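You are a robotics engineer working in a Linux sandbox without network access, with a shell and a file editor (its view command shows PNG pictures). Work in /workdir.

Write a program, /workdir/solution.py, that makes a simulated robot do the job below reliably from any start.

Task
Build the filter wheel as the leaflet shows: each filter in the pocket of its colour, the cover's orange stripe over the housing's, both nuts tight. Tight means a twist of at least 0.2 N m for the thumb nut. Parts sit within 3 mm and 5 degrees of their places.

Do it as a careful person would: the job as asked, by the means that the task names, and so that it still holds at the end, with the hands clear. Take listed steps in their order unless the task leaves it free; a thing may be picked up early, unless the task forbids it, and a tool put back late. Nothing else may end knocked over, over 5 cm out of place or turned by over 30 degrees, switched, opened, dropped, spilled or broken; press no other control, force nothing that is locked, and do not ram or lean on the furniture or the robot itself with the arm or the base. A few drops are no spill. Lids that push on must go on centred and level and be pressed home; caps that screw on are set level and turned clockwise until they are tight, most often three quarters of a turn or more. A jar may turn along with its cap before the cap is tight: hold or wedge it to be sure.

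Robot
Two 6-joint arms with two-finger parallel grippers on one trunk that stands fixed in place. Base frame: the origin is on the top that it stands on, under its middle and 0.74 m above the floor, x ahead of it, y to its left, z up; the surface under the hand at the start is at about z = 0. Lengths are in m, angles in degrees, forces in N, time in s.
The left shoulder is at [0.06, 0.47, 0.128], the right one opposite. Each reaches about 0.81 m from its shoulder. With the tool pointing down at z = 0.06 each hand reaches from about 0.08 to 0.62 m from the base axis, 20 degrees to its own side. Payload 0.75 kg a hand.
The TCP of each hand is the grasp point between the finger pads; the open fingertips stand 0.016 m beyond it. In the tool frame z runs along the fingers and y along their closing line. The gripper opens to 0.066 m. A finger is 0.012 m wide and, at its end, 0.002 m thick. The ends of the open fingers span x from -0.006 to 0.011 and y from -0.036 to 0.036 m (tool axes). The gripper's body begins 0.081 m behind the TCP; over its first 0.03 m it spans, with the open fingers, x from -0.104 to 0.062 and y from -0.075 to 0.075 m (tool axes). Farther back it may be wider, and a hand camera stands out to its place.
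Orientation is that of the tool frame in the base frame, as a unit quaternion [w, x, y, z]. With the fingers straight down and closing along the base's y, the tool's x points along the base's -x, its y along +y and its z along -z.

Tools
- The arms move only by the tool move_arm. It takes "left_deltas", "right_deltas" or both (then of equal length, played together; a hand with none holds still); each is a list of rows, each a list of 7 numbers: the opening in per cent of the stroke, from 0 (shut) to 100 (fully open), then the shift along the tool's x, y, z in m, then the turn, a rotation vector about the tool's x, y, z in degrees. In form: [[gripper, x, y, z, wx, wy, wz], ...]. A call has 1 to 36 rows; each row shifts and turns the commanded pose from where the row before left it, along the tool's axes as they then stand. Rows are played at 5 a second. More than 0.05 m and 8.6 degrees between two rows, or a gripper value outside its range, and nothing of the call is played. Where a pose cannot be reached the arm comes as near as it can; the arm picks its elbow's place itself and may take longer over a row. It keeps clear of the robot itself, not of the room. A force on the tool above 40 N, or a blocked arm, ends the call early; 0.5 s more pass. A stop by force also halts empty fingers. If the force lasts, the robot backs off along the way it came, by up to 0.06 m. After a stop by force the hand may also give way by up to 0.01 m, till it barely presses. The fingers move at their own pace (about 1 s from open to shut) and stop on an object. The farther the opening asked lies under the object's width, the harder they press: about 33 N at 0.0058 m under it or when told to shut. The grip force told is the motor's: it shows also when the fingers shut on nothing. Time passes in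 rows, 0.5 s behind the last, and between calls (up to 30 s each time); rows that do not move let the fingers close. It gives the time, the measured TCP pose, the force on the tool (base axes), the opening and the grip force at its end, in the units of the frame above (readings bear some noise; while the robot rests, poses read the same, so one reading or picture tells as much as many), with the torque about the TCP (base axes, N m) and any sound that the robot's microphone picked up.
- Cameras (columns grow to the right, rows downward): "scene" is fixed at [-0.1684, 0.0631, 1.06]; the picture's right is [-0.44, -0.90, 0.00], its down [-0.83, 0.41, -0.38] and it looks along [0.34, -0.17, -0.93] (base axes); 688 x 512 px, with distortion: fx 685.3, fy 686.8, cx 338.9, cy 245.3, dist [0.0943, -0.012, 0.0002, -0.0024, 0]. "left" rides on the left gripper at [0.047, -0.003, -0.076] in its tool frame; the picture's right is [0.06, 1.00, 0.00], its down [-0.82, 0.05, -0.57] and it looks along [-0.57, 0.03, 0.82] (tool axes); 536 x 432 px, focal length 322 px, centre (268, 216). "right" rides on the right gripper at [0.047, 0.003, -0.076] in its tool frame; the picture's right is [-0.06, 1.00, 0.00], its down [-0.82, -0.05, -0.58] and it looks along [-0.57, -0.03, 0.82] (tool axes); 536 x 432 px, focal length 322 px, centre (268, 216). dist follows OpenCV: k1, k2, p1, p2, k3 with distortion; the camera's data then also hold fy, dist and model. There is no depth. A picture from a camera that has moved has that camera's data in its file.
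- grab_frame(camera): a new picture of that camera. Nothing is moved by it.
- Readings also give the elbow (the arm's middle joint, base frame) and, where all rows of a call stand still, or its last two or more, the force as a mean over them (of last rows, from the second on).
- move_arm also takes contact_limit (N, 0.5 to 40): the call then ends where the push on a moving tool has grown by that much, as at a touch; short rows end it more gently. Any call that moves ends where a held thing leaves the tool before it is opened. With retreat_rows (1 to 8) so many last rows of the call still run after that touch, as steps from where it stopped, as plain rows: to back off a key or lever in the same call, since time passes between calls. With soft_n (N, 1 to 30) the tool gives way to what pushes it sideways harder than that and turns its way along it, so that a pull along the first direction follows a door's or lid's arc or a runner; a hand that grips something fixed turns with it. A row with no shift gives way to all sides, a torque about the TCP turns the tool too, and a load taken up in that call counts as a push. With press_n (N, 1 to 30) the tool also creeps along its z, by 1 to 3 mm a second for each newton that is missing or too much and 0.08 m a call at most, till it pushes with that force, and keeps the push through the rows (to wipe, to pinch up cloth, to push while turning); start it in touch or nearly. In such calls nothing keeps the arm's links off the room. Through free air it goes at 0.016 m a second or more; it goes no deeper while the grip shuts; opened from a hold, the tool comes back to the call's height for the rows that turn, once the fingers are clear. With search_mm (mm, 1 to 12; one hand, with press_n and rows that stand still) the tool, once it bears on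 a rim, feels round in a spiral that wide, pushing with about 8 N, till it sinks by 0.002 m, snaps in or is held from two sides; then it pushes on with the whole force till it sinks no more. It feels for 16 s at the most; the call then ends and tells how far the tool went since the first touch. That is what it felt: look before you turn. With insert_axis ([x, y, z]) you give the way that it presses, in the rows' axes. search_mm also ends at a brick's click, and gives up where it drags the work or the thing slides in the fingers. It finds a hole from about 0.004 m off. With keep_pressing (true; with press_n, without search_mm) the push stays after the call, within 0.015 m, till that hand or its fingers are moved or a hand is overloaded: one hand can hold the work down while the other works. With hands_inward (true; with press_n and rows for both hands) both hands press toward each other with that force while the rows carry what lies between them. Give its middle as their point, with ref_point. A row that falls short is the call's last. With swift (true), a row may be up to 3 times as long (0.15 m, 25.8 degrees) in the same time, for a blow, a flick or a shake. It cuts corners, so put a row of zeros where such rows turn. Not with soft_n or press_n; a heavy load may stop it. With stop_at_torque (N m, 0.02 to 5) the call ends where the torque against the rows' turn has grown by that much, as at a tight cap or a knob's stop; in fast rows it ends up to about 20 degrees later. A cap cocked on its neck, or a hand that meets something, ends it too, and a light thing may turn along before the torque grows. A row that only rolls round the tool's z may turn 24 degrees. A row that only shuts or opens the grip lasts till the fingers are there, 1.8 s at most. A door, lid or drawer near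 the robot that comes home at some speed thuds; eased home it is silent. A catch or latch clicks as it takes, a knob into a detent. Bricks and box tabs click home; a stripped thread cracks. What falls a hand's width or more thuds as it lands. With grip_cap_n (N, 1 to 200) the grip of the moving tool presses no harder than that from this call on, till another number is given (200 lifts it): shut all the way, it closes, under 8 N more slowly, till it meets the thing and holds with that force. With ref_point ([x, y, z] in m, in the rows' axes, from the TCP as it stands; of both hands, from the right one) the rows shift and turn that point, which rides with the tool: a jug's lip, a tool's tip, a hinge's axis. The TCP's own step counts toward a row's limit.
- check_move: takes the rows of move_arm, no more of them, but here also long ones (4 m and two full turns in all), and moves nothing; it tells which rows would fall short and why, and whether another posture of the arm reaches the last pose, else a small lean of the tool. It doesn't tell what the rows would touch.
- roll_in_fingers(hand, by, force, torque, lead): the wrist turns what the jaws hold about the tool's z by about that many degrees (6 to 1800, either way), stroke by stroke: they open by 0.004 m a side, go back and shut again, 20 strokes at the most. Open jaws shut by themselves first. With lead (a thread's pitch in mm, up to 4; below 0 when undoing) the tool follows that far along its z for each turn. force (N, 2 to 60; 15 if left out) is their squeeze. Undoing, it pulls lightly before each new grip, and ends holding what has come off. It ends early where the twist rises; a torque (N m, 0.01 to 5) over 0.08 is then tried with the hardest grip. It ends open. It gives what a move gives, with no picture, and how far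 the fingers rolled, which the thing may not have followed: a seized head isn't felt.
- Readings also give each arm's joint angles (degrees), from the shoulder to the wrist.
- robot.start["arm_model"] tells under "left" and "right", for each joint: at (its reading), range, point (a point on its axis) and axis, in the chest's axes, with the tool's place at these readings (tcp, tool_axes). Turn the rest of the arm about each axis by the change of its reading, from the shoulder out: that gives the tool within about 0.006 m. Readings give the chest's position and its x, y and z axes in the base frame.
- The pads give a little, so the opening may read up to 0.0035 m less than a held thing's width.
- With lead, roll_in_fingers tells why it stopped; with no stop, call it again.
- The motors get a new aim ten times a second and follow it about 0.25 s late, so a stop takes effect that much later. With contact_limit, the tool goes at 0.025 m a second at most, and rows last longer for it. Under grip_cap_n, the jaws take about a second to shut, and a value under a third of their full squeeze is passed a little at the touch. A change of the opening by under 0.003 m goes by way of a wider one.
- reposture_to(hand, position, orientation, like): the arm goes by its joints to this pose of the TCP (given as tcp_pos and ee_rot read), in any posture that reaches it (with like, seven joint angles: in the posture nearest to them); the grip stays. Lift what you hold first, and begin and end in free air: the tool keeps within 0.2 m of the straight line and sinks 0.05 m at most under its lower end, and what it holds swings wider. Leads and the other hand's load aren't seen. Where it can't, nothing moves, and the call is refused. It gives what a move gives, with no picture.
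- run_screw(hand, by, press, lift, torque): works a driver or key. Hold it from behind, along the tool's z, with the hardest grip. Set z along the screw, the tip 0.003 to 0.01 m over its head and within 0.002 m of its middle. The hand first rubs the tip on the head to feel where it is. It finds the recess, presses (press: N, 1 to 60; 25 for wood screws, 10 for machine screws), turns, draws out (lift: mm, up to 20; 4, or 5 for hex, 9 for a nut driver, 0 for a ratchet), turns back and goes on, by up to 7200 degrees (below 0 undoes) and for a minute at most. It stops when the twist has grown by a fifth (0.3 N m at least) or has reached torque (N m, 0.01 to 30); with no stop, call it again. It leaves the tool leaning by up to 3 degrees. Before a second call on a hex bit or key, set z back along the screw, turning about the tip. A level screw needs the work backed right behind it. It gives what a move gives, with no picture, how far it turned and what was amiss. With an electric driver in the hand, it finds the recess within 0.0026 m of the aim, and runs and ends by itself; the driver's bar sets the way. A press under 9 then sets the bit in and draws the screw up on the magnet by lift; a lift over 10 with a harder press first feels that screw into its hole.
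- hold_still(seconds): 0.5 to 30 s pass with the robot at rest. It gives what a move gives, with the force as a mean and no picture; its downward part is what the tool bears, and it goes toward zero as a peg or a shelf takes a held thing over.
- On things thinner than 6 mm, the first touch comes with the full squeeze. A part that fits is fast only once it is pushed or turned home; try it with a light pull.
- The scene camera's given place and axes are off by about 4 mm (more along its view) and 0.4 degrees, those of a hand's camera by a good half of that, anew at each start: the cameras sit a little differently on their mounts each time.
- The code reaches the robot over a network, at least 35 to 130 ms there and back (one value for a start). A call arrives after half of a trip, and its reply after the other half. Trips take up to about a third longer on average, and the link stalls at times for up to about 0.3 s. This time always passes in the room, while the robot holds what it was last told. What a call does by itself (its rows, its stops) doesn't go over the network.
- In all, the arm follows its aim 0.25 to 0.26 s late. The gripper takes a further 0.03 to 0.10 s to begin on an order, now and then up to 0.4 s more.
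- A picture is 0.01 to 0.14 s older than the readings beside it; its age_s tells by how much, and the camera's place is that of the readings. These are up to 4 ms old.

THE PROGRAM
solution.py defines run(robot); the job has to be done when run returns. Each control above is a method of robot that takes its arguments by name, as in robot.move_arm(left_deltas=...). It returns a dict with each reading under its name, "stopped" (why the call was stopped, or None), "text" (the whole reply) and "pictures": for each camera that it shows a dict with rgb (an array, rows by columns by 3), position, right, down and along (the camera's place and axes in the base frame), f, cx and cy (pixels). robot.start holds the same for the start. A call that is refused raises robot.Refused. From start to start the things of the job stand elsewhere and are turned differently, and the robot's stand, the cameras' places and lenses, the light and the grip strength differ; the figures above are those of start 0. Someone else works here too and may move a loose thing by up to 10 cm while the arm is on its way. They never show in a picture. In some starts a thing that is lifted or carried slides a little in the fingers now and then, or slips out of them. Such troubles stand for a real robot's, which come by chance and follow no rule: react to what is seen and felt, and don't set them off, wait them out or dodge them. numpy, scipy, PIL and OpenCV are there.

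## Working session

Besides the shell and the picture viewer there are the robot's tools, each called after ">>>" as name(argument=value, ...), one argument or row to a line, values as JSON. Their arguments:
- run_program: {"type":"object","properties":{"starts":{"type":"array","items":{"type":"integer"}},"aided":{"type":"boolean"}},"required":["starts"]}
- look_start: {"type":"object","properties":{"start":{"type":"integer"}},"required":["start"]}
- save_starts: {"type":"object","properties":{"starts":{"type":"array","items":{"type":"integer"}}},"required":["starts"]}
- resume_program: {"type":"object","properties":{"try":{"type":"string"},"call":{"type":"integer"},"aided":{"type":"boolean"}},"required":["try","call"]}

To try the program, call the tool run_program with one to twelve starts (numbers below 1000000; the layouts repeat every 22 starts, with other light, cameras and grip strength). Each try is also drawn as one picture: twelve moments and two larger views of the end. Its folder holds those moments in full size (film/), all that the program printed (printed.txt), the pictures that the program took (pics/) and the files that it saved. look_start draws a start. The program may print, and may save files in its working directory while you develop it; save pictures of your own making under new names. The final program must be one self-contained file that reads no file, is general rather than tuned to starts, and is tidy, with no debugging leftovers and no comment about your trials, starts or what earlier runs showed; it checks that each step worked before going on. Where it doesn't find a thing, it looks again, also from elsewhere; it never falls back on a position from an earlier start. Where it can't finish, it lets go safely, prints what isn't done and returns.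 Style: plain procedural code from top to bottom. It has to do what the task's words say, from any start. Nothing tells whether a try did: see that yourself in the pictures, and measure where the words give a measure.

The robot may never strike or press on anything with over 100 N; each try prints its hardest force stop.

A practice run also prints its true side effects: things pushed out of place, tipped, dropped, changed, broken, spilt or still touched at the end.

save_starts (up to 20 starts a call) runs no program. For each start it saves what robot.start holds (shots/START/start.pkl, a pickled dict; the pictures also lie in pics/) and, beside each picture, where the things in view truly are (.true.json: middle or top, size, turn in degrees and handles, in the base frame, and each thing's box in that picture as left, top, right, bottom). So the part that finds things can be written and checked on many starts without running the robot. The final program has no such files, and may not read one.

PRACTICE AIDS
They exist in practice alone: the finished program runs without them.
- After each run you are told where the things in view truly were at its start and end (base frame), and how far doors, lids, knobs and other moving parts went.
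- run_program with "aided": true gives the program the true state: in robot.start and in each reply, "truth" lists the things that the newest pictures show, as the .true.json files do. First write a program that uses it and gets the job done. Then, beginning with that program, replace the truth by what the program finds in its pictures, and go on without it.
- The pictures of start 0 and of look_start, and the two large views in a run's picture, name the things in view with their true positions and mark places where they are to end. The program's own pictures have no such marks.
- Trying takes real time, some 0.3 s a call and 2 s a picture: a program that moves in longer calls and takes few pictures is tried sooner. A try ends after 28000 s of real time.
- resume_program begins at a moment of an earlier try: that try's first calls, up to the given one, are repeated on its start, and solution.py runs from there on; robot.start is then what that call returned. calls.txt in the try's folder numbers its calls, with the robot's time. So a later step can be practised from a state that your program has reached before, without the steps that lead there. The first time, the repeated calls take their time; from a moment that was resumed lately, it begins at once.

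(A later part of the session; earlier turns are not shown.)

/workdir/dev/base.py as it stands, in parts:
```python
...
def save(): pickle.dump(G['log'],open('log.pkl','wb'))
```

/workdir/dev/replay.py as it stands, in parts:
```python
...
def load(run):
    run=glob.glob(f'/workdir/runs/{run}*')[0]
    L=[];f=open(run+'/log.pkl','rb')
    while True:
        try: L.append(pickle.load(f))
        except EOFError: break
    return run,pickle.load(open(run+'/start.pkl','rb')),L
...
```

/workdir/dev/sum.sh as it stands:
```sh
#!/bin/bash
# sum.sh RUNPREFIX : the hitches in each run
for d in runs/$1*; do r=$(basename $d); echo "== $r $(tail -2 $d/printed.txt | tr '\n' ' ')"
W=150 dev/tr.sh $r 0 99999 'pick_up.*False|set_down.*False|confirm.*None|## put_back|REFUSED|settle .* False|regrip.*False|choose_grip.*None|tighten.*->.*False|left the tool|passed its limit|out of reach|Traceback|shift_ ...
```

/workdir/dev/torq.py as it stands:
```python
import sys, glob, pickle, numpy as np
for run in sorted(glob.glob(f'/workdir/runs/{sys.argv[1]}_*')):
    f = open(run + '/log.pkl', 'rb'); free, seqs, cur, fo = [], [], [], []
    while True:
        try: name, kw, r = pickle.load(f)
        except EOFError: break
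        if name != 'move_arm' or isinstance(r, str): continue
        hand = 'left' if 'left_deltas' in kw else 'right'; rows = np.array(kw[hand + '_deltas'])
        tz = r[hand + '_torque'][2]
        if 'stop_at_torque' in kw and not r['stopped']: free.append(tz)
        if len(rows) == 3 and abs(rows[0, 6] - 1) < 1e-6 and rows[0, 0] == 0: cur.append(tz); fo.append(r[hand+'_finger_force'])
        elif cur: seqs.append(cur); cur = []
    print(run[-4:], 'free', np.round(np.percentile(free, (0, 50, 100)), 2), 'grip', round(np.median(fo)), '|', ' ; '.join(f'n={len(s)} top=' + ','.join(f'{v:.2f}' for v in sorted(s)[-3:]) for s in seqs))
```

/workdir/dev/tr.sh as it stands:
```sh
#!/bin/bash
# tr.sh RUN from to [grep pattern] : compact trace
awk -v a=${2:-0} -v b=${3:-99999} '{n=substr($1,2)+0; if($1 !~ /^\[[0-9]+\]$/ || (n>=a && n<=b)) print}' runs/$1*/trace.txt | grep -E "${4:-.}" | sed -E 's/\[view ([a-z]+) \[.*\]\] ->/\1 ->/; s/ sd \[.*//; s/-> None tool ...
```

```bash
cd /workdir; dev/sum.sh 030; python dev/torq.py 030
```

```text
== 030_start3312 The filter wheel is built. calls 445 clock 926.0 cpu 44.8 
[41] >  8 (left hand): the held thing left the tool; the commanded pose is now the measure
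[41] set_down [left <221.7 16.0 12.0 y-0.4 t0.0>] -> False 
[41] ## put_back [left] t=108.4
[250] shift_up [left -19.08 3] -> True 
== 030_start3313 The filter wheel is built. calls 454 clock 926.7 cpu 37.6 
[147] shift_up [right -21.90 3] -> True 
[242] shift_up [left -20.12 3] -> False 
== 030_start3314 The filter wheel is built. calls 416 clock 886.7 cpu 36.3 
== 030_start3315 The filter wheel is built. calls 353 clock 761.0 cpu 34.7 
== 030_start3316 The filter wheel is built. calls 459 clock 928.0 cpu 45.4 
[154] pick_up [purple left c0.7 y340 l0 (358.6 371.5) False
[158] pick_up [purple left c0.9 y70 l0 (359.9 371.8) False
[211] pick_up [cover right c0.7 y40 l0 (364.9 -376.9) False
== 030_start3317 The filter wheel is built. calls 452 clock 965.1 cpu 38.7 
== 030_start3318 The filter wheel is built. calls 425 clock 887.0 cpu 40.6 
[145] shift_up [right -22.00 3] -> True 
== 030_start3319 The filter wheel is built. calls 524 clock 999.5 cpu 51.1 
[64] pick_up [red right c0.1 y80 l0 (149.5 -94.3) False
[68] pick_up [red right c0.4 y350 l0 (147.8 -93.7) False
[123] shift_up [right -22.91 3] -> True 
[224] shift_up [right -24.43 3] -> True 
[411] > right hand out of reach, row 1 (row 1: the arm can't take that pose from this post
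== 030_start3320 The filter wheel is built. calls 396 clock 813.3 cpu 36.1 
== 030_start3321 The filter wheel is built. calls 470 clock 957.6 cpu 42.2 
[155] shift_up [right -21.89 3] -> True 
== 030_start4400 The filter wheel is built. calls 460 clock 948.6 cpu 39.4 
== 030_start4408 The filter wheel is built. calls 453 clock 932.8 cpu 43.3 
[358] pick_up [nut left c30.2 y350 l15 (78.4 18.0) False
3312 free [-0.06  0.07  0.16] grip 29 | n=3 top=0.20,0.44,0.51 ; n=18 top=0.31,0.34,0.40
3313 free [-0.02  0.06  0.11] grip 33 | n=10 top=0.31,0.35,0.38 ; n=15 top=0.31,0.33,0.39
3314 free [0.   0.04 0.1 ] grip 33 | n=5 top=0.27,0.35,0.36 ; n=3 top=0.16,0.37,0.44
3315 free [0.   0.06 0.14] grip 33 | n=4 top=0.27,0.32,0.33 ; n=4 top=0.30,0.39,0.40
3316 free [0.03 0.06 0.11] grip 26 | n=18 top=0.30,0.39,0.45 ; n=15 top=0.29,0.32,0.38
3317 free [-0.02  0.05  0.07] grip 33 | n=5 top=0.29,0.36,0.37 ; n=3 top=0.21,0.35,0.36
3318 free [-0.04  0.06  0.08] grip 33 | n=6 top=0.27,0.33,0.33 ; n=10 top=0.31,0.36,0.43
3319 free [0.01 0.05 0.1 ] grip 27 | n=19 top=0.31,0.32,0.41 ; n=19 top=0.29,0.32,0.33
3320 free [0.   0.04 0.07] grip 33 | n=7 top=0.23,0.32,0.32 ; n=15 top=0.29,0.32,0.32
3321 free [-0.05  0.03  0.1 ] grip 33 | n=4 top=0.30,0.33,0.35 ; n=8 top=0.30,0.36,0.37
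4400 free [-0.03  0.04  0.08] grip 32 | n=3 top=0.22,0.33,0.37 ; n=7 top=0.31,0.32,0.39
4408 free [-0.01  0.01  0.09] grip 33 | n=4 top=0.26,0.32,0.38 ; n=3 top=0.22,0.32,0.34
```

```bash
cd /workdir; W=190 dev/tr.sh 030_start3316 149 164 | head -32; echo; W=190 dev/tr.sh 030_start3316 206 213 | head -12; echo; W=190 dev/tr.sh 030_start3319 59 72 | head -24; echo; W=230 dev/tr.sh 030_start3319 404 418 | head -14
```

```text
[149] within_reach [left <289.1 6.8 39.3 y69.8 t0.3>] -> True 
[149] choose_grip [[198 items]] -> grip(left cost=0.7 yaw=340 lean=0 from=<358.6 371.5 0.0 y-0.0 t0.0> seat=<288.3 4.5 14.9 y69.8 t0.3>) 
[151] fit_part [view purple [<358.6 371.5 0.0 y-0.0 t0.0> <361.6 371.2 0.0 y-0.0 t0.0>] 10] -> fit<359.9 371.8 2.0 y0.0 t0.2> n=126 s=0.86 
[153] settle left True calls 2 goal [362.24 370.9 51.26] miss [-0.07 0.26 -0.87] [0.11 0.05 0.33]
[154] fit_part [view purple [<359.9 371.8 2.0 y-20.0 t0.2>] 3] -> None 
[154] pick_up [purple grip(left cost=0.7 yaw=340 lean=0 from=<358.6 371.5 0.0 y-0.0 t0.0> seat=<288.3 4.5 14.9 y69.8 t0.3>)] -> False 
[155] within_reach [left <360.8 374.1 26.3 y70.0 t0.0>] -> True 
[156] within_reach [left <289.2 6.8 39.3 y69.8 t0.1>] -> True 
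[156] choose_grip [[198 items]] -> grip(left cost=0.9 yaw=70 lean=0 from=<359.9 371.8 2.0 y0.0 t0.2> seat=<288.3 4.5 14.9 y69.8 t0.3>) 
[158] fit_part [view purple [<359.9 371.8 2.0 y0.0 t0.2> <354.0 434.4 0.0 y-0.0 t0.0>] 10] -> fit<353.9 433.6 0.5 y-0.0 t0.3> n=99 s=0.66 
[158] pick_up [purple grip(left cost=0.9 yaw=70 lean=0 from=<359.9 371.8 2.0 y0.0 t0.2> seat=<288.3 4.5 14.9 y69.8 t0.3>)] -> False 
[159] within_reach [left <356.4 433.1 24.8 y-10.0 t0.0>] -> True 
[160] within_reach [left <289.0 6.8 39.3 y69.8 t0.5>] -> True 
[160] choose_grip [[198 items]] -> grip(left cost=0.7 yaw=350 lean=0 from=<353.9 433.6 0.5 y-0.0 t0.3> seat=<288.3 4.5 14.9 y69.8 t0.3>) 
[162] fit_part [view purple [<353.9 433.6 0.5 y-0.0 t0.3> <355.7 433.8 0.0 y-0.0 t0.0>] 10] -> fit<354.2 434.0 1.8 y-0.0 t0.1> n=124 s=0.84 
[163] settle left True calls 1 goal [356.63 433.53 51.13] miss [0.6 0.14 0.22] [ 0. -0.28 0.05]
[164] fit_part [view purple [<354.2 434.0 1.8 y-10.0 t0.1>] 3] -> fit<354.2 434.2 1.5 y-10.0 t0.1> n=137 s=0.93 

[206] settle right True calls 1 goal [ 335.61 -404.23 50.17] miss [-0.78 0.43 0.66] [0.13 0.17 0.12]
[207] shift_up [right -24.34] -> True tool<335.3 -402.2 25.3 y40.0 t0.1> op=51.1 F=[1.3, -0.2, 4.5] Tz=0.07
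[208] set_opening [right 0] tool<335.1 -401.5 25.1 y40.1 t0.3> op=35.4 F=[-4.6, -1.1, 4.0] Tz=-0.12
[209] shift_up [right 50 10] -> True tool<329.8 -404.6 66.6 y39.5 t1.8> op=0.1 F=[-0.5, -0.3, -6.6] Tz=-0.05 held=[-37.92 1.27 25.35] part<357.5 -379.8 40.1 y-135.2 t1.9>
[210] set_opening [right 50.60] tool<331.0 -404.5 68.8 y39.5 t1.5> op=50.2 F=[3.0, 0.4, -2.7] Tz=0.02 held=[-37.92 1.27 25.35] part<358.8 -379.7 42.5 y-135.2 t1.5>
[211] shift_up [right 60 10] -> True tool<331.8 -404.9 126.7 y38.7 t1.4> op=50.2 F=[1.0, -0.1, -7.2] Tz=-0.04
[211] pick_up [cover grip(right cost=0.7 yaw=40 lean=0 from=<364.9 -376.9 0.0 y-134.4 t0.0> seat=<272.7 -34.0 32.0 y-0.2 t0.0>)] -> False 
[212] within_reach [right <334.1 -403.4 25.2 y80.0 t0.0>] -> True 
[213] within_reach [right <312.7 -35.6 57.3 y-145.6 t0.0>] -> True 
[213] choose_grip [[174 items]] -> grip(right cost=16.2 yaw=80 lean=0 from=<363.2 -375.9 -0.2 y-134.6 t0.0> seat=<272.7 -34.0 32.0 y-0.2 t0.0>) 

[59] within_reach [right <324.5 -28.1 39.0 y0.1 t0.2>] -> True 
[59] choose_grip [[298 items]] -> grip(right cost=0.1 yaw=80 lean=0 from=<149.5 -94.3 0.0 y-0.0 t0.0> seat=<322.1 -28.0 14.7 y0.1 t0.2>) 
[61] fit_part [view red [<149.5 -94.3 0.0 y-0.0 t0.0> <148.2 -92.6 0.0 y-0.0 t0.0>] 10] -> fit<147.8 -93.7 -0.5 y0.0 t0.3> n=128 s=0.88 
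[63] settle right True calls 2 goal [148.27 -91.24 48.83] miss [ 0.3 -0.35 0.18] [-0.08 -0.1 0.04]
[64] fit_part [view red [<147.8 -93.7 -0.5 y80.0 t0.3>] 3] -> None 
[64] pick_up [red grip(right cost=0.1 yaw=80 lean=0 from=<149.5 -94.3 0.0 y-0.0 t0.0> seat=<322.1 -28.0 14.7 y0.1 t0.2>)] -> False 
[65] within_reach [right <150.3 -94.1 23.8 y-10.0 t0.0>] -> True 
[66] within_reach [right <324.5 -28.0 39.0 y0.1 t0.2>] -> True 
[66] choose_grip [[305 items]] -> grip(right cost=0.4 yaw=350 lean=0 from=<147.8 -93.7 -0.5 y0.0 t0.3> seat=<322.1 -28.0 14.7 y0.1 t0.2>) 
[68] fit_part [view red [<147.8 -93.7 -0.5 y0.0 t0.3>] 10] -> None 
[68] pick_up [red grip(right cost=0.4 yaw=350 lean=0 from=<147.8 -93.7 -0.5 y0.0 t0.3> seat=<322.1 -28.0 14.7 y0.1 t0.2>)] -> False 
[71] survey [view] -> None [[red <116.4 -10.7 0.0 y-0.0 t0.0>] [yellow <143.4 -333.2 0.0 y-0.0 t0.0>] [green <446.7 265.1 0.0 y-0.0 t0.0>] [blue <178.6 -177.7 0.0 y-0.0 t0.0>] [purple <388.4
[72] within_reach [left <115.9 -13.1 24.3 y-100.0 t0.0>] -> True 

[404] roll [right 3 1.50 0] -> True tool<338.9 -86.4 59.5 y-56.7 t0.2> op=24.7 F=[-0.3, -0.2, -3.4] Tz=0.11
[405] roll [right 3 1.50 0] -> True tool<338.8 -86.1 59.5 y-59.0 t0.3> op=24.5 F=[3.3, 5.2, -0.6] Tz=0.2
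[406] roll [right 3 1.50 0] -> True tool<338.6 -85.7 59.4 y-62.0 t0.4> op=24.4 F=[3.6, 6.0, -0.6] Tz=0.16
[407] roll [right 3 1.50 0] -> True tool<338.5 -84.9 59.7 y-64.9 t0.6> op=24.4 F=[0.7, 3.8, -4.9] Tz=0.26
[408] roll [right 3 1.50 0] -> True tool<338.4 -84.6 59.8 y-67.5 t0.5> op=24.4 F=[-2.9, -1.5, -7.2] Tz=0.25
[409] roll [right 3 1.50 0] -> True tool<338.7 -83.9 59.8 y-70.5 t0.6> op=23.5 F=[1.5, 4.3, -4.3] Tz=0.23
[410] roll [right 3 1.50 0] -> True tool<338.6 -83.7 59.9 y-72.4 t0.5> op=23.4 F=[0.6, 0.7, -6.5] Tz=0.41
[411] > right hand out of reach, row 1 (row 1: the arm can't take that pose from this posture; short by 0.0 m and 3.0 degrees)
[411] set_opening [right 40.20] tool<338.4 -83.3 59.9 y-72.4 t0.6> op=40.0 F=[1.0, 2.5, 0.3] Tz=-0.02
[412] shift_up [right 32 10] -> True tool<338.2 -91.7 80.8 y-72.4 t0.6> op=40.0 F=[0.2, 1.0, -7.0] Tz=-0.01
[412] tighten [<340.0 -88.3 43.4 y135.1 t0.0>] -> True 
[412] ## install [nut <219.9 31.6 43.4 y-44.9 t0.0>] t=773.2
[413] within_reach [left <306.7 330.9 21.8 y-30.0 t0.0>] -> True 
[415] within_reach [left <219.9 31.6 65.2 y-44.9 t0.0>] -> True 
```

>>> run_program(
  starts=[51234,77779,90210,123457,204863,318008,411711,555555,602214,718281,864197,999983],
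)

```text
start 51234: the program ran to its end; ended at 988 s after 480 calls; force stops 0; side effects: none; picture: runs/031_start51234/film.png
truly, at the start (base frame, m): filter disc middle [0.312, 0.162, 0.012], turned 30.0 degrees; red filter middle [0.252, -0.37, 0.009], turned -131.0 degrees; yellow filter middle [0.33, -0.125, 0.009], turned -19.0 degrees; green filter middle [0.161, 0.226, 0.009], turned -155.0 degrees; blue filter middle [0.083, -0.058, 0.009], turned -19.0 degrees; purple filter middle [0.159, 0.137, 0.009], turned 83.0 degrees; clear cover middle [0.384, -0.318, 0.011], turned 13.0 degrees; thumb nut middle [0.303, 0.301, 0.008], turned 77.0 degrees; thumb nut middle [0.028, 0.121, 0.008], turned 59.0 degrees; leaflet middle [0.587, 0.016, 0.133], turned -90.0 degrees
truly, at the end (base frame, m): filter disc middle [0.275, -0.03, 0.023], turned -90.0 degrees; red filter middle [0.317, -0.03, 0.023], turned -161.0 degrees; yellow filter middle [0.288, -0.07, 0.023], turned 179.0 degrees; green filter middle [0.241, -0.055, 0.023], turned 131.0 degrees; blue filter middle [0.241, -0.006, 0.023], turned 155.0 degrees; purple filter middle [0.288, 0.01, 0.023], turned -132.0 degrees; clear cover middle [0.275, -0.029, 0.043], turned -90.0 degrees; thumb nut middle [0.335, -0.09, 0.045], turned 136.0 degrees; thumb nut middle [0.215, 0.03, 0.045], turned 42.0 degrees
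The filter wheel is built.
calls 480 clock 987.8 cpu 43.2

start 77779: the program ran to its end; ended at 896 s after 463 calls; force stops 0; side effects: none; picture: runs/031_start77779/film.png
truly, at the start (base frame, m): filter disc middle [0.334, 0.16, 0.012], turned -162.0 degrees; red filter middle [0.188, -0.427, 0.009], turned -179.0 degrees; yellow filter middle [0.134, -0.363, 0.009], turned 51.0 degrees; green filter middle [0.195, 0.214, 0.009], turned -163.0 degrees; blue filter middle [0.064, -0.186, 0.009], turned -83.0 degrees; purple filter middle [0.224, 0.28, 0.009], turned 24.0 degrees; clear cover middle [0.322, -0.226, 0.011], turned -30.0 degrees; thumb nut middle [0.334, 0.321, 0.008], turned -26.0 degrees; thumb nut middle [0.278, 0.287, 0.008], turned -177.0 degrees; leaflet middle [0.613, -0.043, 0.133], turned -83.0 degrees
truly, at the end (base frame, m): filter disc middle [0.275, -0.03, 0.023], turned -89.0 degrees; red filter middle [0.317, -0.03, 0.023], turned 161.0 degrees; yellow filter middle [0.289, -0.069, 0.023], turned 82.0 degrees; green filter middle [0.241, -0.055, 0.023], turned 114.0 degrees; blue filter middle [0.241, -0.006, 0.023], turned -29.0 degrees; purple filter middle [0.288, 0.01, 0.023], turned 147.0 degrees; clear cover middle [0.275, -0.029, 0.043], turned -90.0 degrees; thumb nut middle [0.215, 0.03, 0.045], turned -58.0 degrees; thumb nut middle [0.335, -0.09, 0.045], turned -105.0 degrees
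The filter wheel is built.
calls 463 clock 896.2 cpu 45.5

start 90210: the program ran to its end; ended at 818 s after 406 calls; force stops 0; side effects: none; picture: runs/031_start90210/film.png
truly, at the start (base frame, m): filter disc middle [0.363, 0.11, 0.012], turned -155.0 degrees; red filter middle [0.381, -0.057, 0.009], turned -103.0 degrees; yellow filter middle [0.174, -0.17, 0.009], turned 12.0 degrees; green filter middle [0.25, 0.339, 0.009], turned 107.0 degrees; blue filter middle [0.104, -0.29, 0.009], turned -155.0 degrees; purple filter middle [0.21, 0.23, 0.009], turned -26.0 degrees; clear cover middle [0.339, -0.368, 0.011], turned -41.0 degrees; thumb nut middle [0.225, 0.117, 0.008], turned 154.0 degrees; thumb nut middle [0.132, 0.009, 0.008], turned 153.0 degrees
truly, at the end (base frame, m): filter disc middle [0.275, -0.03, 0.023], turned -89.0 degrees; red filter middle [0.317, -0.029, 0.023], turned 76.0 degrees; yellow filter middle [0.288, -0.069, 0.023], turned -131.0 degrees; green filter middle [0.241, -0.055, 0.023], turned -7.0 degrees; blue filter middle [0.241, -0.005, 0.023], turned -89.0 degrees; purple filter middle [0.288, 0.01, 0.023], turned 106.0 degrees; clear cover middle [0.274, -0.029, 0.043], turned -90.0 degrees; thumb nut middle [0.215, 0.03, 0.045], turned 152.0 degrees; thumb nut middle [0.335, -0.09, 0.045], turned -177.0 degrees
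The filter wheel is built.
calls 406 clock 817.9 cpu 36.6

start 123457: the program ran to its end; ended at 838 s after 406 calls; force stops 0; side effects: none; picture: runs/031_start123457/film.png
truly, at the start (base frame, m): filter disc middle [0.34, 0.188, 0.012], turned 112.0 degrees; red filter middle [0.107, -0.27, 0.009], turned -3.0 degrees; yellow filter middle [0.226, -0.147, 0.009], turned -90.0 degrees; green filter middle [0.178, 0.181, 0.009], turned -97.0 degrees; blue filter middle [0.172, -0.294, 0.009], turned 154.0 degrees; purple filter middle [0.123, 0.262, 0.009], turned 9.0 degrees; clear cover middle [0.374, -0.259, 0.011], turned 165.0 degrees; thumb nut middle [0.105, -0.009, 0.008], turned 130.0 degrees; thumb nut middle [0.109, 0.068, 0.008], turned -154.0 degrees; leaflet middle [0.619, 0.061, 0.133], turned -88.0 degrees
truly, at the end (base frame, m): filter disc middle [0.275, -0.03, 0.023], turned -90.0 degrees; red filter middle [0.317, -0.029, 0.023], turned -82.0 degrees; yellow filter middle [0.288, -0.069, 0.023], turned 138.0 degrees; green filter middle [0.241, -0.055, 0.023], turned -169.0 degrees; blue filter middle [0.241, -0.005, 0.023], turned -93.0 degrees; purple filter middle [0.287, 0.01, 0.023], turned 152.0 degrees; clear cover middle [0.274, -0.029, 0.043], turned -90.0 degrees; thumb nut middle [0.215, 0.03, 0.045], turned 78.0 degrees; thumb nut middle [0.335, -0.09, 0.045], turned -129.0 degrees
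The filter wheel is built.
calls 406 clock 838.1 cpu 38.1

start 204863: the program ran to its end; ended at 988 s after 471 calls; force stops 0; side effects: none; picture: runs/031_start204863/film.png
truly, at the start (base frame, m): filter disc middle [0.069, 0.219, 0.012], turned 63.0 degrees; red filter middle [0.291, -0.446, 0.009], turned 136.0 degrees; yellow filter middle [0.101, -0.182, 0.009], turned 162.0 degrees; green filter middle [0.238, 0.365, 0.009], turned 119.0 degrees; blue filter middle [0.193, -0.144, 0.009], turned -39.0 degrees; purple filter middle [0.417, 0.312, 0.009], turned 53.0 degrees; clear cover middle [0.361, -0.302, 0.011], turned 32.0 degrees; thumb nut middle [0.332, 0.093, 0.008], turned -20.0 degrees; thumb nut middle [0.285, 0.227, 0.008], turned 56.0 degrees; leaflet middle [0.622, 0.067, 0.133], turned -87.0 degrees
truly, at the end (base frame, m): filter disc middle [0.275, -0.03, 0.023], turned -90.0 degrees; red filter middle [0.317, -0.031, 0.023], turned 125.0 degrees; yellow filter middle [0.287, -0.07, 0.023], turned 8.0 degrees; green filter middle [0.241, -0.054, 0.023], turned 7.0 degrees; blue filter middle [0.241, -0.005, 0.023], turned 35.0 degrees; purple filter middle [0.288, 0.009, 0.023], turned 144.0 degrees; clear cover middle [0.275, -0.03, 0.043], turned -90.0 degrees; thumb nut middle [0.215, 0.03, 0.045], turned -12.0 degrees; thumb nut middle [0.335, -0.09, 0.045], turned -6.0 degrees
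The filter wheel is built.
calls 471 clock 988.1 cpu 57.3

start 318008: the program ran to its end; ended at 806 s after 380 calls; force stops 0; side effects: none; picture: runs/031_start318008/film.png
truly, at the start (base frame, m): filter disc middle [0.38, 0.135, 0.012], turned -18.0 degrees; red filter middle [0.121, -0.044, 0.009], turned 78.0 degrees; yellow filter middle [0.11, -0.338, 0.009], turned 57.0 degrees; green filter middle [0.229, 0.279, 0.009], turned -7.0 degrees; blue filter middle [0.034, -0.192, 0.009], turned -154.0 degrees; purple filter middle [0.243, 0.116, 0.009], turned 28.0 degrees; clear cover middle [0.369, -0.27, 0.011], turned -56.0 degrees; thumb nut middle [0.101, 0.064, 0.008], turned -79.0 degrees; thumb nut middle [0.171, 0.081, 0.008], turned 66.0 degrees; leaflet middle [0.629, 0.04, 0.133], turned -99.0 degrees
truly, at the end (base frame, m): filter disc middle [0.275, -0.03, 0.023], turned -90.0 degrees; red filter middle [0.317, -0.03, 0.023], turned -3.0 degrees; yellow filter middle [0.288, -0.07, 0.023], turned -86.0 degrees; green filter middle [0.241, -0.054, 0.023], turned -101.0 degrees; blue filter middle [0.241, -0.005, 0.023], turned -108.0 degrees; purple filter middle [0.288, 0.01, 0.023], turned 160.0 degrees; clear cover middle [0.274, -0.03, 0.043], turned -90.0 degrees; thumb nut middle [0.335, -0.09, 0.045], turned -65.0 degrees; thumb nut middle [0.215, 0.03, 0.045], turned 72.0 degrees
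The filter wheel is built.
calls 380 clock 805.9 cpu 35.1

start 411711: the program ran to its end; ended at 955 s after 495 calls; force stops 0; side effects: none; picture: runs/031_start411711/film.png
truly, at the start (base frame, m): filter disc middle [0.287, 0.159, 0.012], turned 73.0 degrees; red filter middle [0.089, -0.326, 0.009], turned 20.0 degrees; yellow filter middle [0.306, -0.196, 0.009], turned -100.0 degrees; green filter middle [0.199, 0.356, 0.009], turned -124.0 degrees; blue filter middle [0.12, -0.109, 0.009], turned 159.0 degrees; purple filter middle [0.065, 0.141, 0.009], turned -178.0 degrees; clear cover middle [0.342, -0.356, 0.011], turned -92.0 degrees; thumb nut middle [0.085, 0.047, 0.008], turned -108.0 degrees; thumb nut middle [0.224, 0.286, 0.008], turned 111.0 degrees; leaflet middle [0.571, -0.048, 0.133], turned -92.0 degrees
truly, at the end (base frame, m): filter disc middle [0.275, -0.03, 0.023], turned -90.0 degrees; red filter middle [0.317, -0.03, 0.023], turned -61.0 degrees; yellow filter middle [0.288, -0.069, 0.023], turned 137.0 degrees; green filter middle [0.241, -0.054, 0.023], turned 133.0 degrees; blue filter middle [0.241, -0.005, 0.023], turned -137.0 degrees; purple filter middle [0.288, 0.01, 0.023], turned -5.0 degrees; clear cover middle [0.275, -0.03, 0.043], turned -90.0 degrees; thumb nut middle [0.335, -0.09, 0.045], turned -39.0 degrees; thumb nut middle [0.215, 0.03, 0.045], turned 96.0 degrees
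The filter wheel is built.
calls 495 clock 955.0 cpu 37.2

start 555555: the program ran to its end; ended at 825 s after 390 calls; force stops 0; side effects: none; picture: runs/031_start555555/film.png
truly, at the start (base frame, m): filter disc middle [0.339, 0.166, 0.012], turned -142.0 degrees; red filter middle [0.036, -0.253, 0.009], turned 27.0 degrees; yellow filter middle [0.127, -0.28, 0.009], turned 19.0 degrees; green filter middle [0.344, 0.365, 0.009], turned 71.0 degrees; blue filter middle [0.031, -0.197, 0.009], turned -18.0 degrees; purple filter middle [0.202, 0.271, 0.009], turned -106.0 degrees; clear cover middle [0.306, -0.317, 0.011], turned 54.0 degrees; thumb nut middle [0.064, 0.172, 0.008], turned 87.0 degrees; thumb nut middle [0.096, 0.252, 0.008], turned -103.0 degrees; leaflet middle [0.555, -0.056, 0.133], turned -94.0 degrees
truly, at the end (base frame, m): filter disc middle [0.225, 0.02, 0.023], turned -90.0 degrees; red filter middle [0.267, 0.02, 0.023], turned -71.0 degrees; yellow filter middle [0.238, -0.02, 0.023], turned -124.0 degrees; green filter middle [0.191, -0.005, 0.023], turned -54.0 degrees; blue filter middle [0.191, 0.045, 0.023], turned 26.0 degrees; purple filter middle [0.238, 0.06, 0.023], turned 16.0 degrees; clear cover middle [0.225, 0.021, 0.043], turned -90.0 degrees; thumb nut middle [0.165, 0.08, 0.045], turned 114.0 degrees; thumb nut middle [0.285, -0.04, 0.045], turned 133.0 degrees
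The filter wheel is built.
calls 390 clock 825.1 cpu 40.8

start 602214: the program ran to its end; ended at 872 s after 409 calls; force stops 0; side effects: none; picture: runs/031_start602214/film.png
truly, at the start (base frame, m): filter disc middle [0.3, 0.182, 0.012], turned -122.0 degrees; red filter middle [0.236, -0.342, 0.009], turned -40.0 degrees; yellow filter middle [0.055, -0.175, 0.009], turned -117.0 degrees; green filter middle [0.02, 0.099, 0.009], turned -169.0 degrees; blue filter middle [0.277, -0.272, 0.009], turned 140.0 degrees; purple filter middle [0.416, 0.007, 0.009], turned 156.0 degrees; clear cover middle [0.401, -0.192, 0.011], turned 0.0 degrees; thumb nut middle [0.082, 0.018, 0.008], turned -149.0 degrees; thumb nut middle [0.327, 0.309, 0.008], turned -37.0 degrees; leaflet middle [0.619, 0.066, 0.133], turned -93.0 degrees
truly, at the end (base frame, m): filter disc middle [0.275, 0.02, 0.023], turned -91.0 degrees; red filter middle [0.317, 0.019, 0.023], turned -81.0 degrees; yellow filter middle [0.287, -0.02, 0.023], turned 82.0 degrees; green filter middle [0.241, -0.004, 0.023], turned -8.0 degrees; blue filter middle [0.241, 0.045, 0.023], turned -117.0 degrees; purple filter middle [0.289, 0.059, 0.023], turned -72.0 degrees; clear cover middle [0.274, 0.021, 0.043], turned -90.0 degrees; thumb nut middle [0.443, 0.551, 0.013], turned 54.0 degrees; thumb nut middle [0.335, -0.04, 0.045], turned 20.0 degrees
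Not finished: the nut is nowhere to be seen. Not yet in place: nut.
calls 409 clock 872.4 cpu 48.3

start 718281: the program ran to its end; ended at 829 s after 404 calls; force stops 0; side effects: none; picture: runs/031_start718281/film.png
truly, at the start (base frame, m): filter disc middle [0.286, 0.16, 0.012], turned 73.0 degrees; red filter middle [0.089, -0.326, 0.009], turned 20.0 degrees; yellow filter middle [0.306, -0.196, 0.009], turned -100.0 degrees; green filter middle [0.199, 0.356, 0.009], turned -124.0 degrees; blue filter middle [0.12, -0.109, 0.009], turned 159.0 degrees; purple filter middle [0.065, 0.141, 0.009], turned -178.0 degrees; clear cover middle [0.342, -0.356, 0.011], turned -92.0 degrees; thumb nut middle [0.085, 0.048, 0.008], turned -108.0 degrees; thumb nut middle [0.223, 0.286, 0.008], turned 111.0 degrees; leaflet middle [0.571, -0.047, 0.133], turned -92.0 degrees
truly, at the end (base frame, m): filter disc middle [0.275, -0.03, 0.023], turned -90.0 degrees; red filter middle [0.317, -0.03, 0.023], turned -66.0 degrees; yellow filter middle [0.288, -0.07, 0.023], turned 137.0 degrees; green filter middle [0.241, -0.054, 0.023], turned 136.0 degrees; blue filter middle [0.242, -0.005, 0.023], turned -136.0 degrees; purple filter middle [0.288, 0.01, 0.023], turned -6.0 degrees; clear cover middle [0.275, -0.029, 0.043], turned -90.0 degrees; thumb nut middle [0.335, -0.09, 0.045], turned -35.0 degrees; thumb nut middle [0.215, 0.03, 0.045], turned 105.0 degrees
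The filter wheel is built.
calls 404 clock 828.7 cpu 36.3

start 864197: the program ran to its end; ended at 825 s after 385 calls; force stops 0; side effects: none; picture: runs/031_start864197/film.png
truly, at the start (base frame, m): filter disc middle [0.34, 0.188, 0.012], turned 112.0 degrees; red filter middle [0.107, -0.27, 0.009], turned -3.0 degrees; yellow filter middle [0.226, -0.147, 0.009], turned -90.0 degrees; green filter middle [0.178, 0.181, 0.009], turned -97.0 degrees; blue filter middle [0.172, -0.295, 0.009], turned 154.0 degrees; purple filter middle [0.123, 0.262, 0.009], turned 9.0 degrees; clear cover middle [0.374, -0.26, 0.011], turned 165.0 degrees; thumb nut middle [0.105, -0.009, 0.008], turned 130.0 degrees; thumb nut middle [0.109, 0.068, 0.008], turned -154.0 degrees; leaflet middle [0.619, 0.061, 0.133], turned -88.0 degrees
truly, at the end (base frame, m): filter disc middle [0.275, -0.03, 0.023], turned -92.0 degrees; red filter middle [0.317, -0.032, 0.023], turned -87.0 degrees; yellow filter middle [0.287, -0.071, 0.023], turned 134.0 degrees; green filter middle [0.24, -0.053, 0.023], turned -172.0 degrees; blue filter middle [0.242, -0.005, 0.023], turned -124.0 degrees; purple filter middle [0.29, 0.009, 0.023], turned 149.0 degrees; clear cover middle [0.275, -0.029, 0.043], turned -90.0 degrees; thumb nut middle [0.215, 0.03, 0.045], turned 79.0 degrees; thumb nut middle [0.335, -0.09, 0.045], turned -130.0 degrees; ramp block middle [0.226, 0.835, 0.029], turned -90.0 degrees
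The filter wheel is built.
calls 385 clock 824.9 cpu 36.5

start 999983: the program ran to its end; ended at 848 s after 410 calls; force stops 0; side effects: none; picture: runs/031_start999983/film.png
truly, at the start (base frame, m): filter disc middle [0.259, 0.221, 0.012], turned -114.0 degrees; red filter middle [0.076, -0.167, 0.009], turned 17.0 degrees; yellow filter middle [0.267, -0.378, 0.009], turned 79.0 degrees; green filter middle [0.294, 0.361, 0.009], turned -13.0 degrees; blue filter middle [0.179, -0.366, 0.009], turned 151.0 degrees; purple filter middle [-0.003, 0.2, 0.009], turned 171.0 degrees; clear cover middle [0.219, -0.18, 0.011], turned -27.0 degrees; thumb nut middle [0.343, 0.405, 0.008], turned -180.0 degrees; thumb nut middle [0.069, 0.186, 0.008], turned 141.0 degrees; leaflet middle [0.564, -0.061, 0.133], turned -72.0 degrees
truly, at the end (base frame, m): filter disc middle [0.225, 0.02, 0.023], turned -90.0 degrees; red filter middle [0.267, 0.02, 0.023], turned -73.0 degrees; yellow filter middle [0.238, -0.02, 0.023], turned -12.0 degrees; green filter middle [0.191, -0.005, 0.023], turned -138.0 degrees; blue filter middle [0.191, 0.045, 0.023], turned -104.0 degrees; purple filter middle [0.238, 0.059, 0.023], turned -16.0 degrees; clear cover middle [0.224, 0.02, 0.043], turned -90.0 degrees; thumb nut middle [0.285, -0.04, 0.045], turned -30.0 degrees; thumb nut middle [0.165, 0.08, 0.045], turned 169.0 degrees
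The filter wheel is built.
calls 410 clock 848.0 cpu 36.5
```

```bash
cd /workdir; dev/sum.sh 031 6; n=$(grep -n '## install \[nut' runs/031_start602214/trace.txt | sed -n 1p | sed -E 's/.*:\[([0-9]+)\].*/\1/'); grep '## install' runs/031_start602214/trace.txt | cut -c1-80 | tail -3
```

```text
== 031_start123457 The filter wheel is built. calls 406 clock 838.1 cpu 38.1 
[132] pick_up [blue right c0.2 y60 l0 (167.9 -297.8) False
[136] pick_up [blue right c0.5 y330 l0 (167.6 -300.3) False
== 031_start204863 The filter wheel is built. calls 471 clock 988.1 cpu 57.3 
[28] pick_up [disc left c0.5 y0 l0 (73.2 216.6) False
[32] pick_up [disc left c0.5 y0 l0 (74.9 177.5) False
[245] pick_up [nut left c20.3 y310 l0 (287.6 224.9) False
== 031_start318008 The filter wheel is built. calls 380 clock 805.9 cpu 35.1 
== 031_start411711 The filter wheel is built. calls 495 clock 955.0 cpu 37.2 
== 031_start51234 The filter wheel is built. calls 480 clock 987.8 cpu 43.2 
[213] pick_up [cover right c1.0 y280 l0 (387.3 -317.6) False
[295] shift_up [right -21.53 3] -> True 
== 031_start555555 The filter wheel is built. calls 390 clock 825.1 cpu 40.8 
[204] pick_up [nut left c5.7 y280 l0 (97.7 257.5) False
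[211] pick_up [nut left c5.7 y280 l0 (97.6 257.3) False
== 031_start602214 Not finished: the nut is nowhere to be seen. Not yet in place: nut. calls 409 clock 872.4 cpu 48.3 
[252] shift_up [right -19.73 3] -> False 
[345] >  8 (left hand): the held thing left the tool; the commanded pose is now the measur
[345] set_down [left <210.8 80.6 43.4 y-45.3 t0.0>] -> False 
[345] ## put_back [left] t=700.7
== 031_start718281 The filter wheel is built. calls 404 clock 828.7 cpu 36.3 
== 031_start77779 The filter wheel is built. calls 463 clock 896.2 cpu 45.5 
[58] > right hand out of reach, row 3 (row 3: the arm would meet the robot's body; short b
[59] pick_up [red right c0.1 y20 l0 (188.9 -429.1) False
[106] > right hand out of reach, row 5 (row 5: the arm would meet the robot's body; short 
[107] pick_up [yellow right c20.3 y50 l8 (135.8 -365.0) False
== 031_start864197 The filter wheel is built. calls 385 clock 824.9 cpu 36.5 
[216] shift_up [right -20.46 3] -> True 
== 031_start90210 The filter wheel is built. calls 406 clock 817.9 cpu 36.6 
== 031_start999983 The filter wheel is built. calls 410 clock 848.0 cpu 36.5 
[181] ## install [cover <270.6 20.3 32.0 y-0.3 t0.0>] t=361.4
[204] ## install [nut <330.3 -39.9 43.4 y134.7 t0.0>] t=412.2
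[333] ## install [nut <210.8 80.6 43.4 y-45.3 t0.0>] t=678.3
```

```bash
cd /workdir; W=170 dev/tr.sh 031_start602214 335 356 | head -22; python - <<'E'
import pickle, numpy as np
from PIL import Image
f = open('runs/031_start602214/log.pkl', 'rb'); L = []
while True:
    try: L.append(pickle.load(f))
    except EOFError: break
ims = []
for i, (name, kw, r) in enumerate(L):
    if i >= 338 and name == 'grab_frame':
        ims.append((i + 1, kw['camera'], r['pictures'][kw['camera']]['rgb'], r['clock']))
print([(a, b, t) for a, b, _, t in ims][:12])
sheet = Image.new('RGB', (1290, 690))
for k, (a, b, im, t) in enumerate(ims[:6]):
    sheet.paste(Image.fromarray(im).resize((430, 345)), (430 * (k % 3), 345 * (k // 3)))
sheet.save('view/a.png')
E
```

```text
[335] within_reach [left <80.9 18.2 21.2 y-0.0 t15.0>] -> True 
[336] within_reach [left <213.8 77.6 64.6 y-45.3 t15.0>] -> True 
[336] choose_grip [[759 items]] -> grip(left cost=30.3 yaw=0 lean=15 from=<76.7 18.2 0.0 y-0.0 t0.0> seat=<210.8 80.6 43.4 y-45.3 t0.0>) 
[338] fit_part [view nut [<76.7 18.2 0.0 y-0.0 t0.0> <77.8 19.4 0.0 y-0.0 t0.0>] 10] -> fit<77.5 19.3 0.2 y0.0 t0.4> n=106 s=0.99 
[339] settle left True calls 1 goal [81.68 19.27 46.4 ] miss [0.6 0.85 0.41] [-0.2 -0.02 0.04]
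[340] fit_part [view nut [<77.5 19.3 0.2 y0.0 t0.4>] 3] -> fit<77.5 19.1 0.4 y-0.0 t0.7> n=93 s=0.88 
[341] settle left True calls 1 goal [81.63 19.06 46.68] miss [0.01 0.09 0.43] [-0.08 -0.03 0.01]
[342] shift_up [left -24.59] -> True tool<80.6 18.6 22.5 y0.0 t15.1> op=40.7 F=[-0.2, -1.6, 3.5] Tz=-0.12
[343] set_opening [left 0] tool<80.6 18.7 21.8 y0.1 t15.1> op=24.5 F=[0.1, 1.1, 5.0] Tz=-0.09
[344] shift_up [left 50 10] -> True tool<80.1 23.1 56.0 y0.2 t15.5> op=24.5 F=[1.1, -1.3, -6.8] Tz=0.07 held=[-2.6 0.25 21.46] part<76.9 24.1 34.6 y0.1 t1.9>
[344] pick_up [nut grip(left cost=30.3 yaw=0 lean=15 from=<76.7 18.2 0.0 y-0.0 t0.0> seat=<210.8 80.6 43.4 y-45.3 t0.0>)] -> True 
[345] > move_arm stopped in row 8 (left hand): the held thing left the tool; the commanded pose is now the measured one | clock: 700.7 / stopped in row 8 (left hand): the
[345] check_load [left] tool<170.8 54.1 95.2 y-6.7 t1.6> op=0.1 F=[-2.9, 9.1, -1.8] Tz=0.02 held=[-2.6 0.25 21.46] part<173.2 54.6 73.7 y-6.8 t15.1>
[345] set_down [left <210.8 80.6 43.4 y-45.3 t0.0>] -> False 
[345] ## put_back [left] t=700.7
[346] set_opening [left 40.20] tool<170.4 54.2 95.2 y-6.6 t1.7> op=39.8 F=[-2.4, 9.4, -1.5] Tz=-0.05 held=[-2.6 0.25 21.46] part<172.8 54.7 73.8 y-6.7 t15.0>
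[347] shift_up [left 60 10] -> True tool<170.6 54.2 145.0 y-6.1 t3.1> op=39.8 F=[-0.1, -1.3, -5.9] Tz=-0.01
[347] put_back [left] -> None 
[350] survey [view] -> None []
[352] survey [view] -> None []
[354] survey [view] -> None []
[356] survey [view] -> None []Traceback (most recent call last):
  File "<stdin>", line 10, in <module>
KeyError: 'clock'
```

View /workdir/view/a.png

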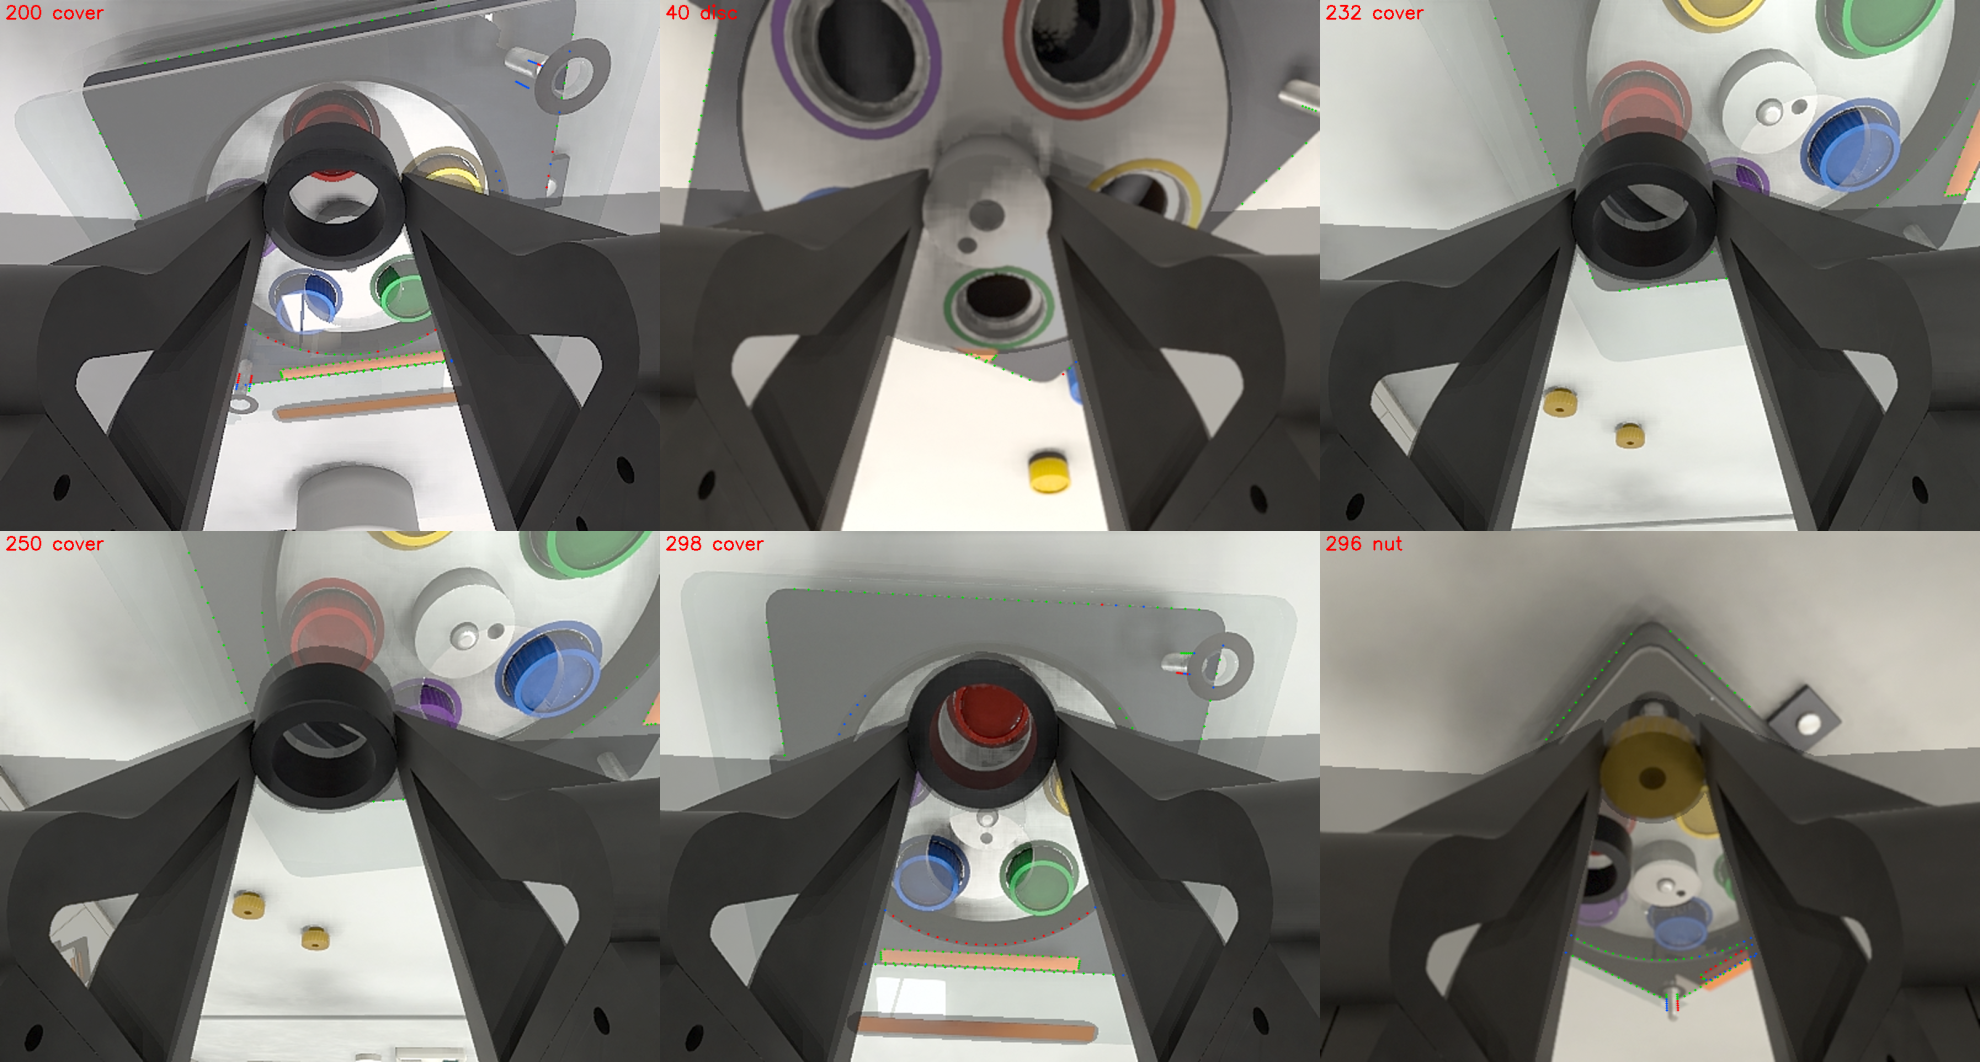

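```bash
cd /workdir; python - <<'E'
import pickle, numpy as np
from PIL import Image
f = open('runs/031_start602214/log.pkl', 'rb'); L = []
while True:
    try: L.append(pickle.load(f))
    except EOFError: break
ims = [(i + 1, kw['camera'], r['pictures'][kw['camera']]['rgb']) for i, (name, kw, r) in enumerate(L) if i >= 346 and name == 'grab_frame']
print([(a, b) for a, b, _ in ims][:7])
sheet = Image.new('RGB', (1224, 512))
sheet.paste(Image.fromarray(ims[0][2]), (0, 0)); sheet.paste(Image.fromarray(ims[4][2]), (688, 0))
sheet.save('view/a.png')
E
for d in runs/02[0-8]_* runs/03*; do [ -f $d/trace.txt ] && awk -v r=$(basename $d) '/## install/{name=$4} /left the tool/{print r, name, "carry"} /shift_up \[[a-z]+ 50 10\].* op=-?[0-9]\.[0-9] /{print r, name, "lift"}' $d/trace.txt; done | uniq | tr '\n' ';'; ls -d runs/02[0-8]_* runs/03* | wc -l
```

```text
[(350, 'scene'), (352, 'left'), (354, 'left'), (356, 'left'), (358, 'left'), (361, 'left'), (363, 'left')]
020_start1107 [disc carry;027_start2203 [disc carry;027_start2204 [cover lift;028_start2213 [cover carry;028_start2219 [nut carry;030_start3312 [disc carry;030_start3316 [cover lift;031_start204863 [nut lift;031_start51234 [cover lift;031_start602214 [nut carry;77
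```

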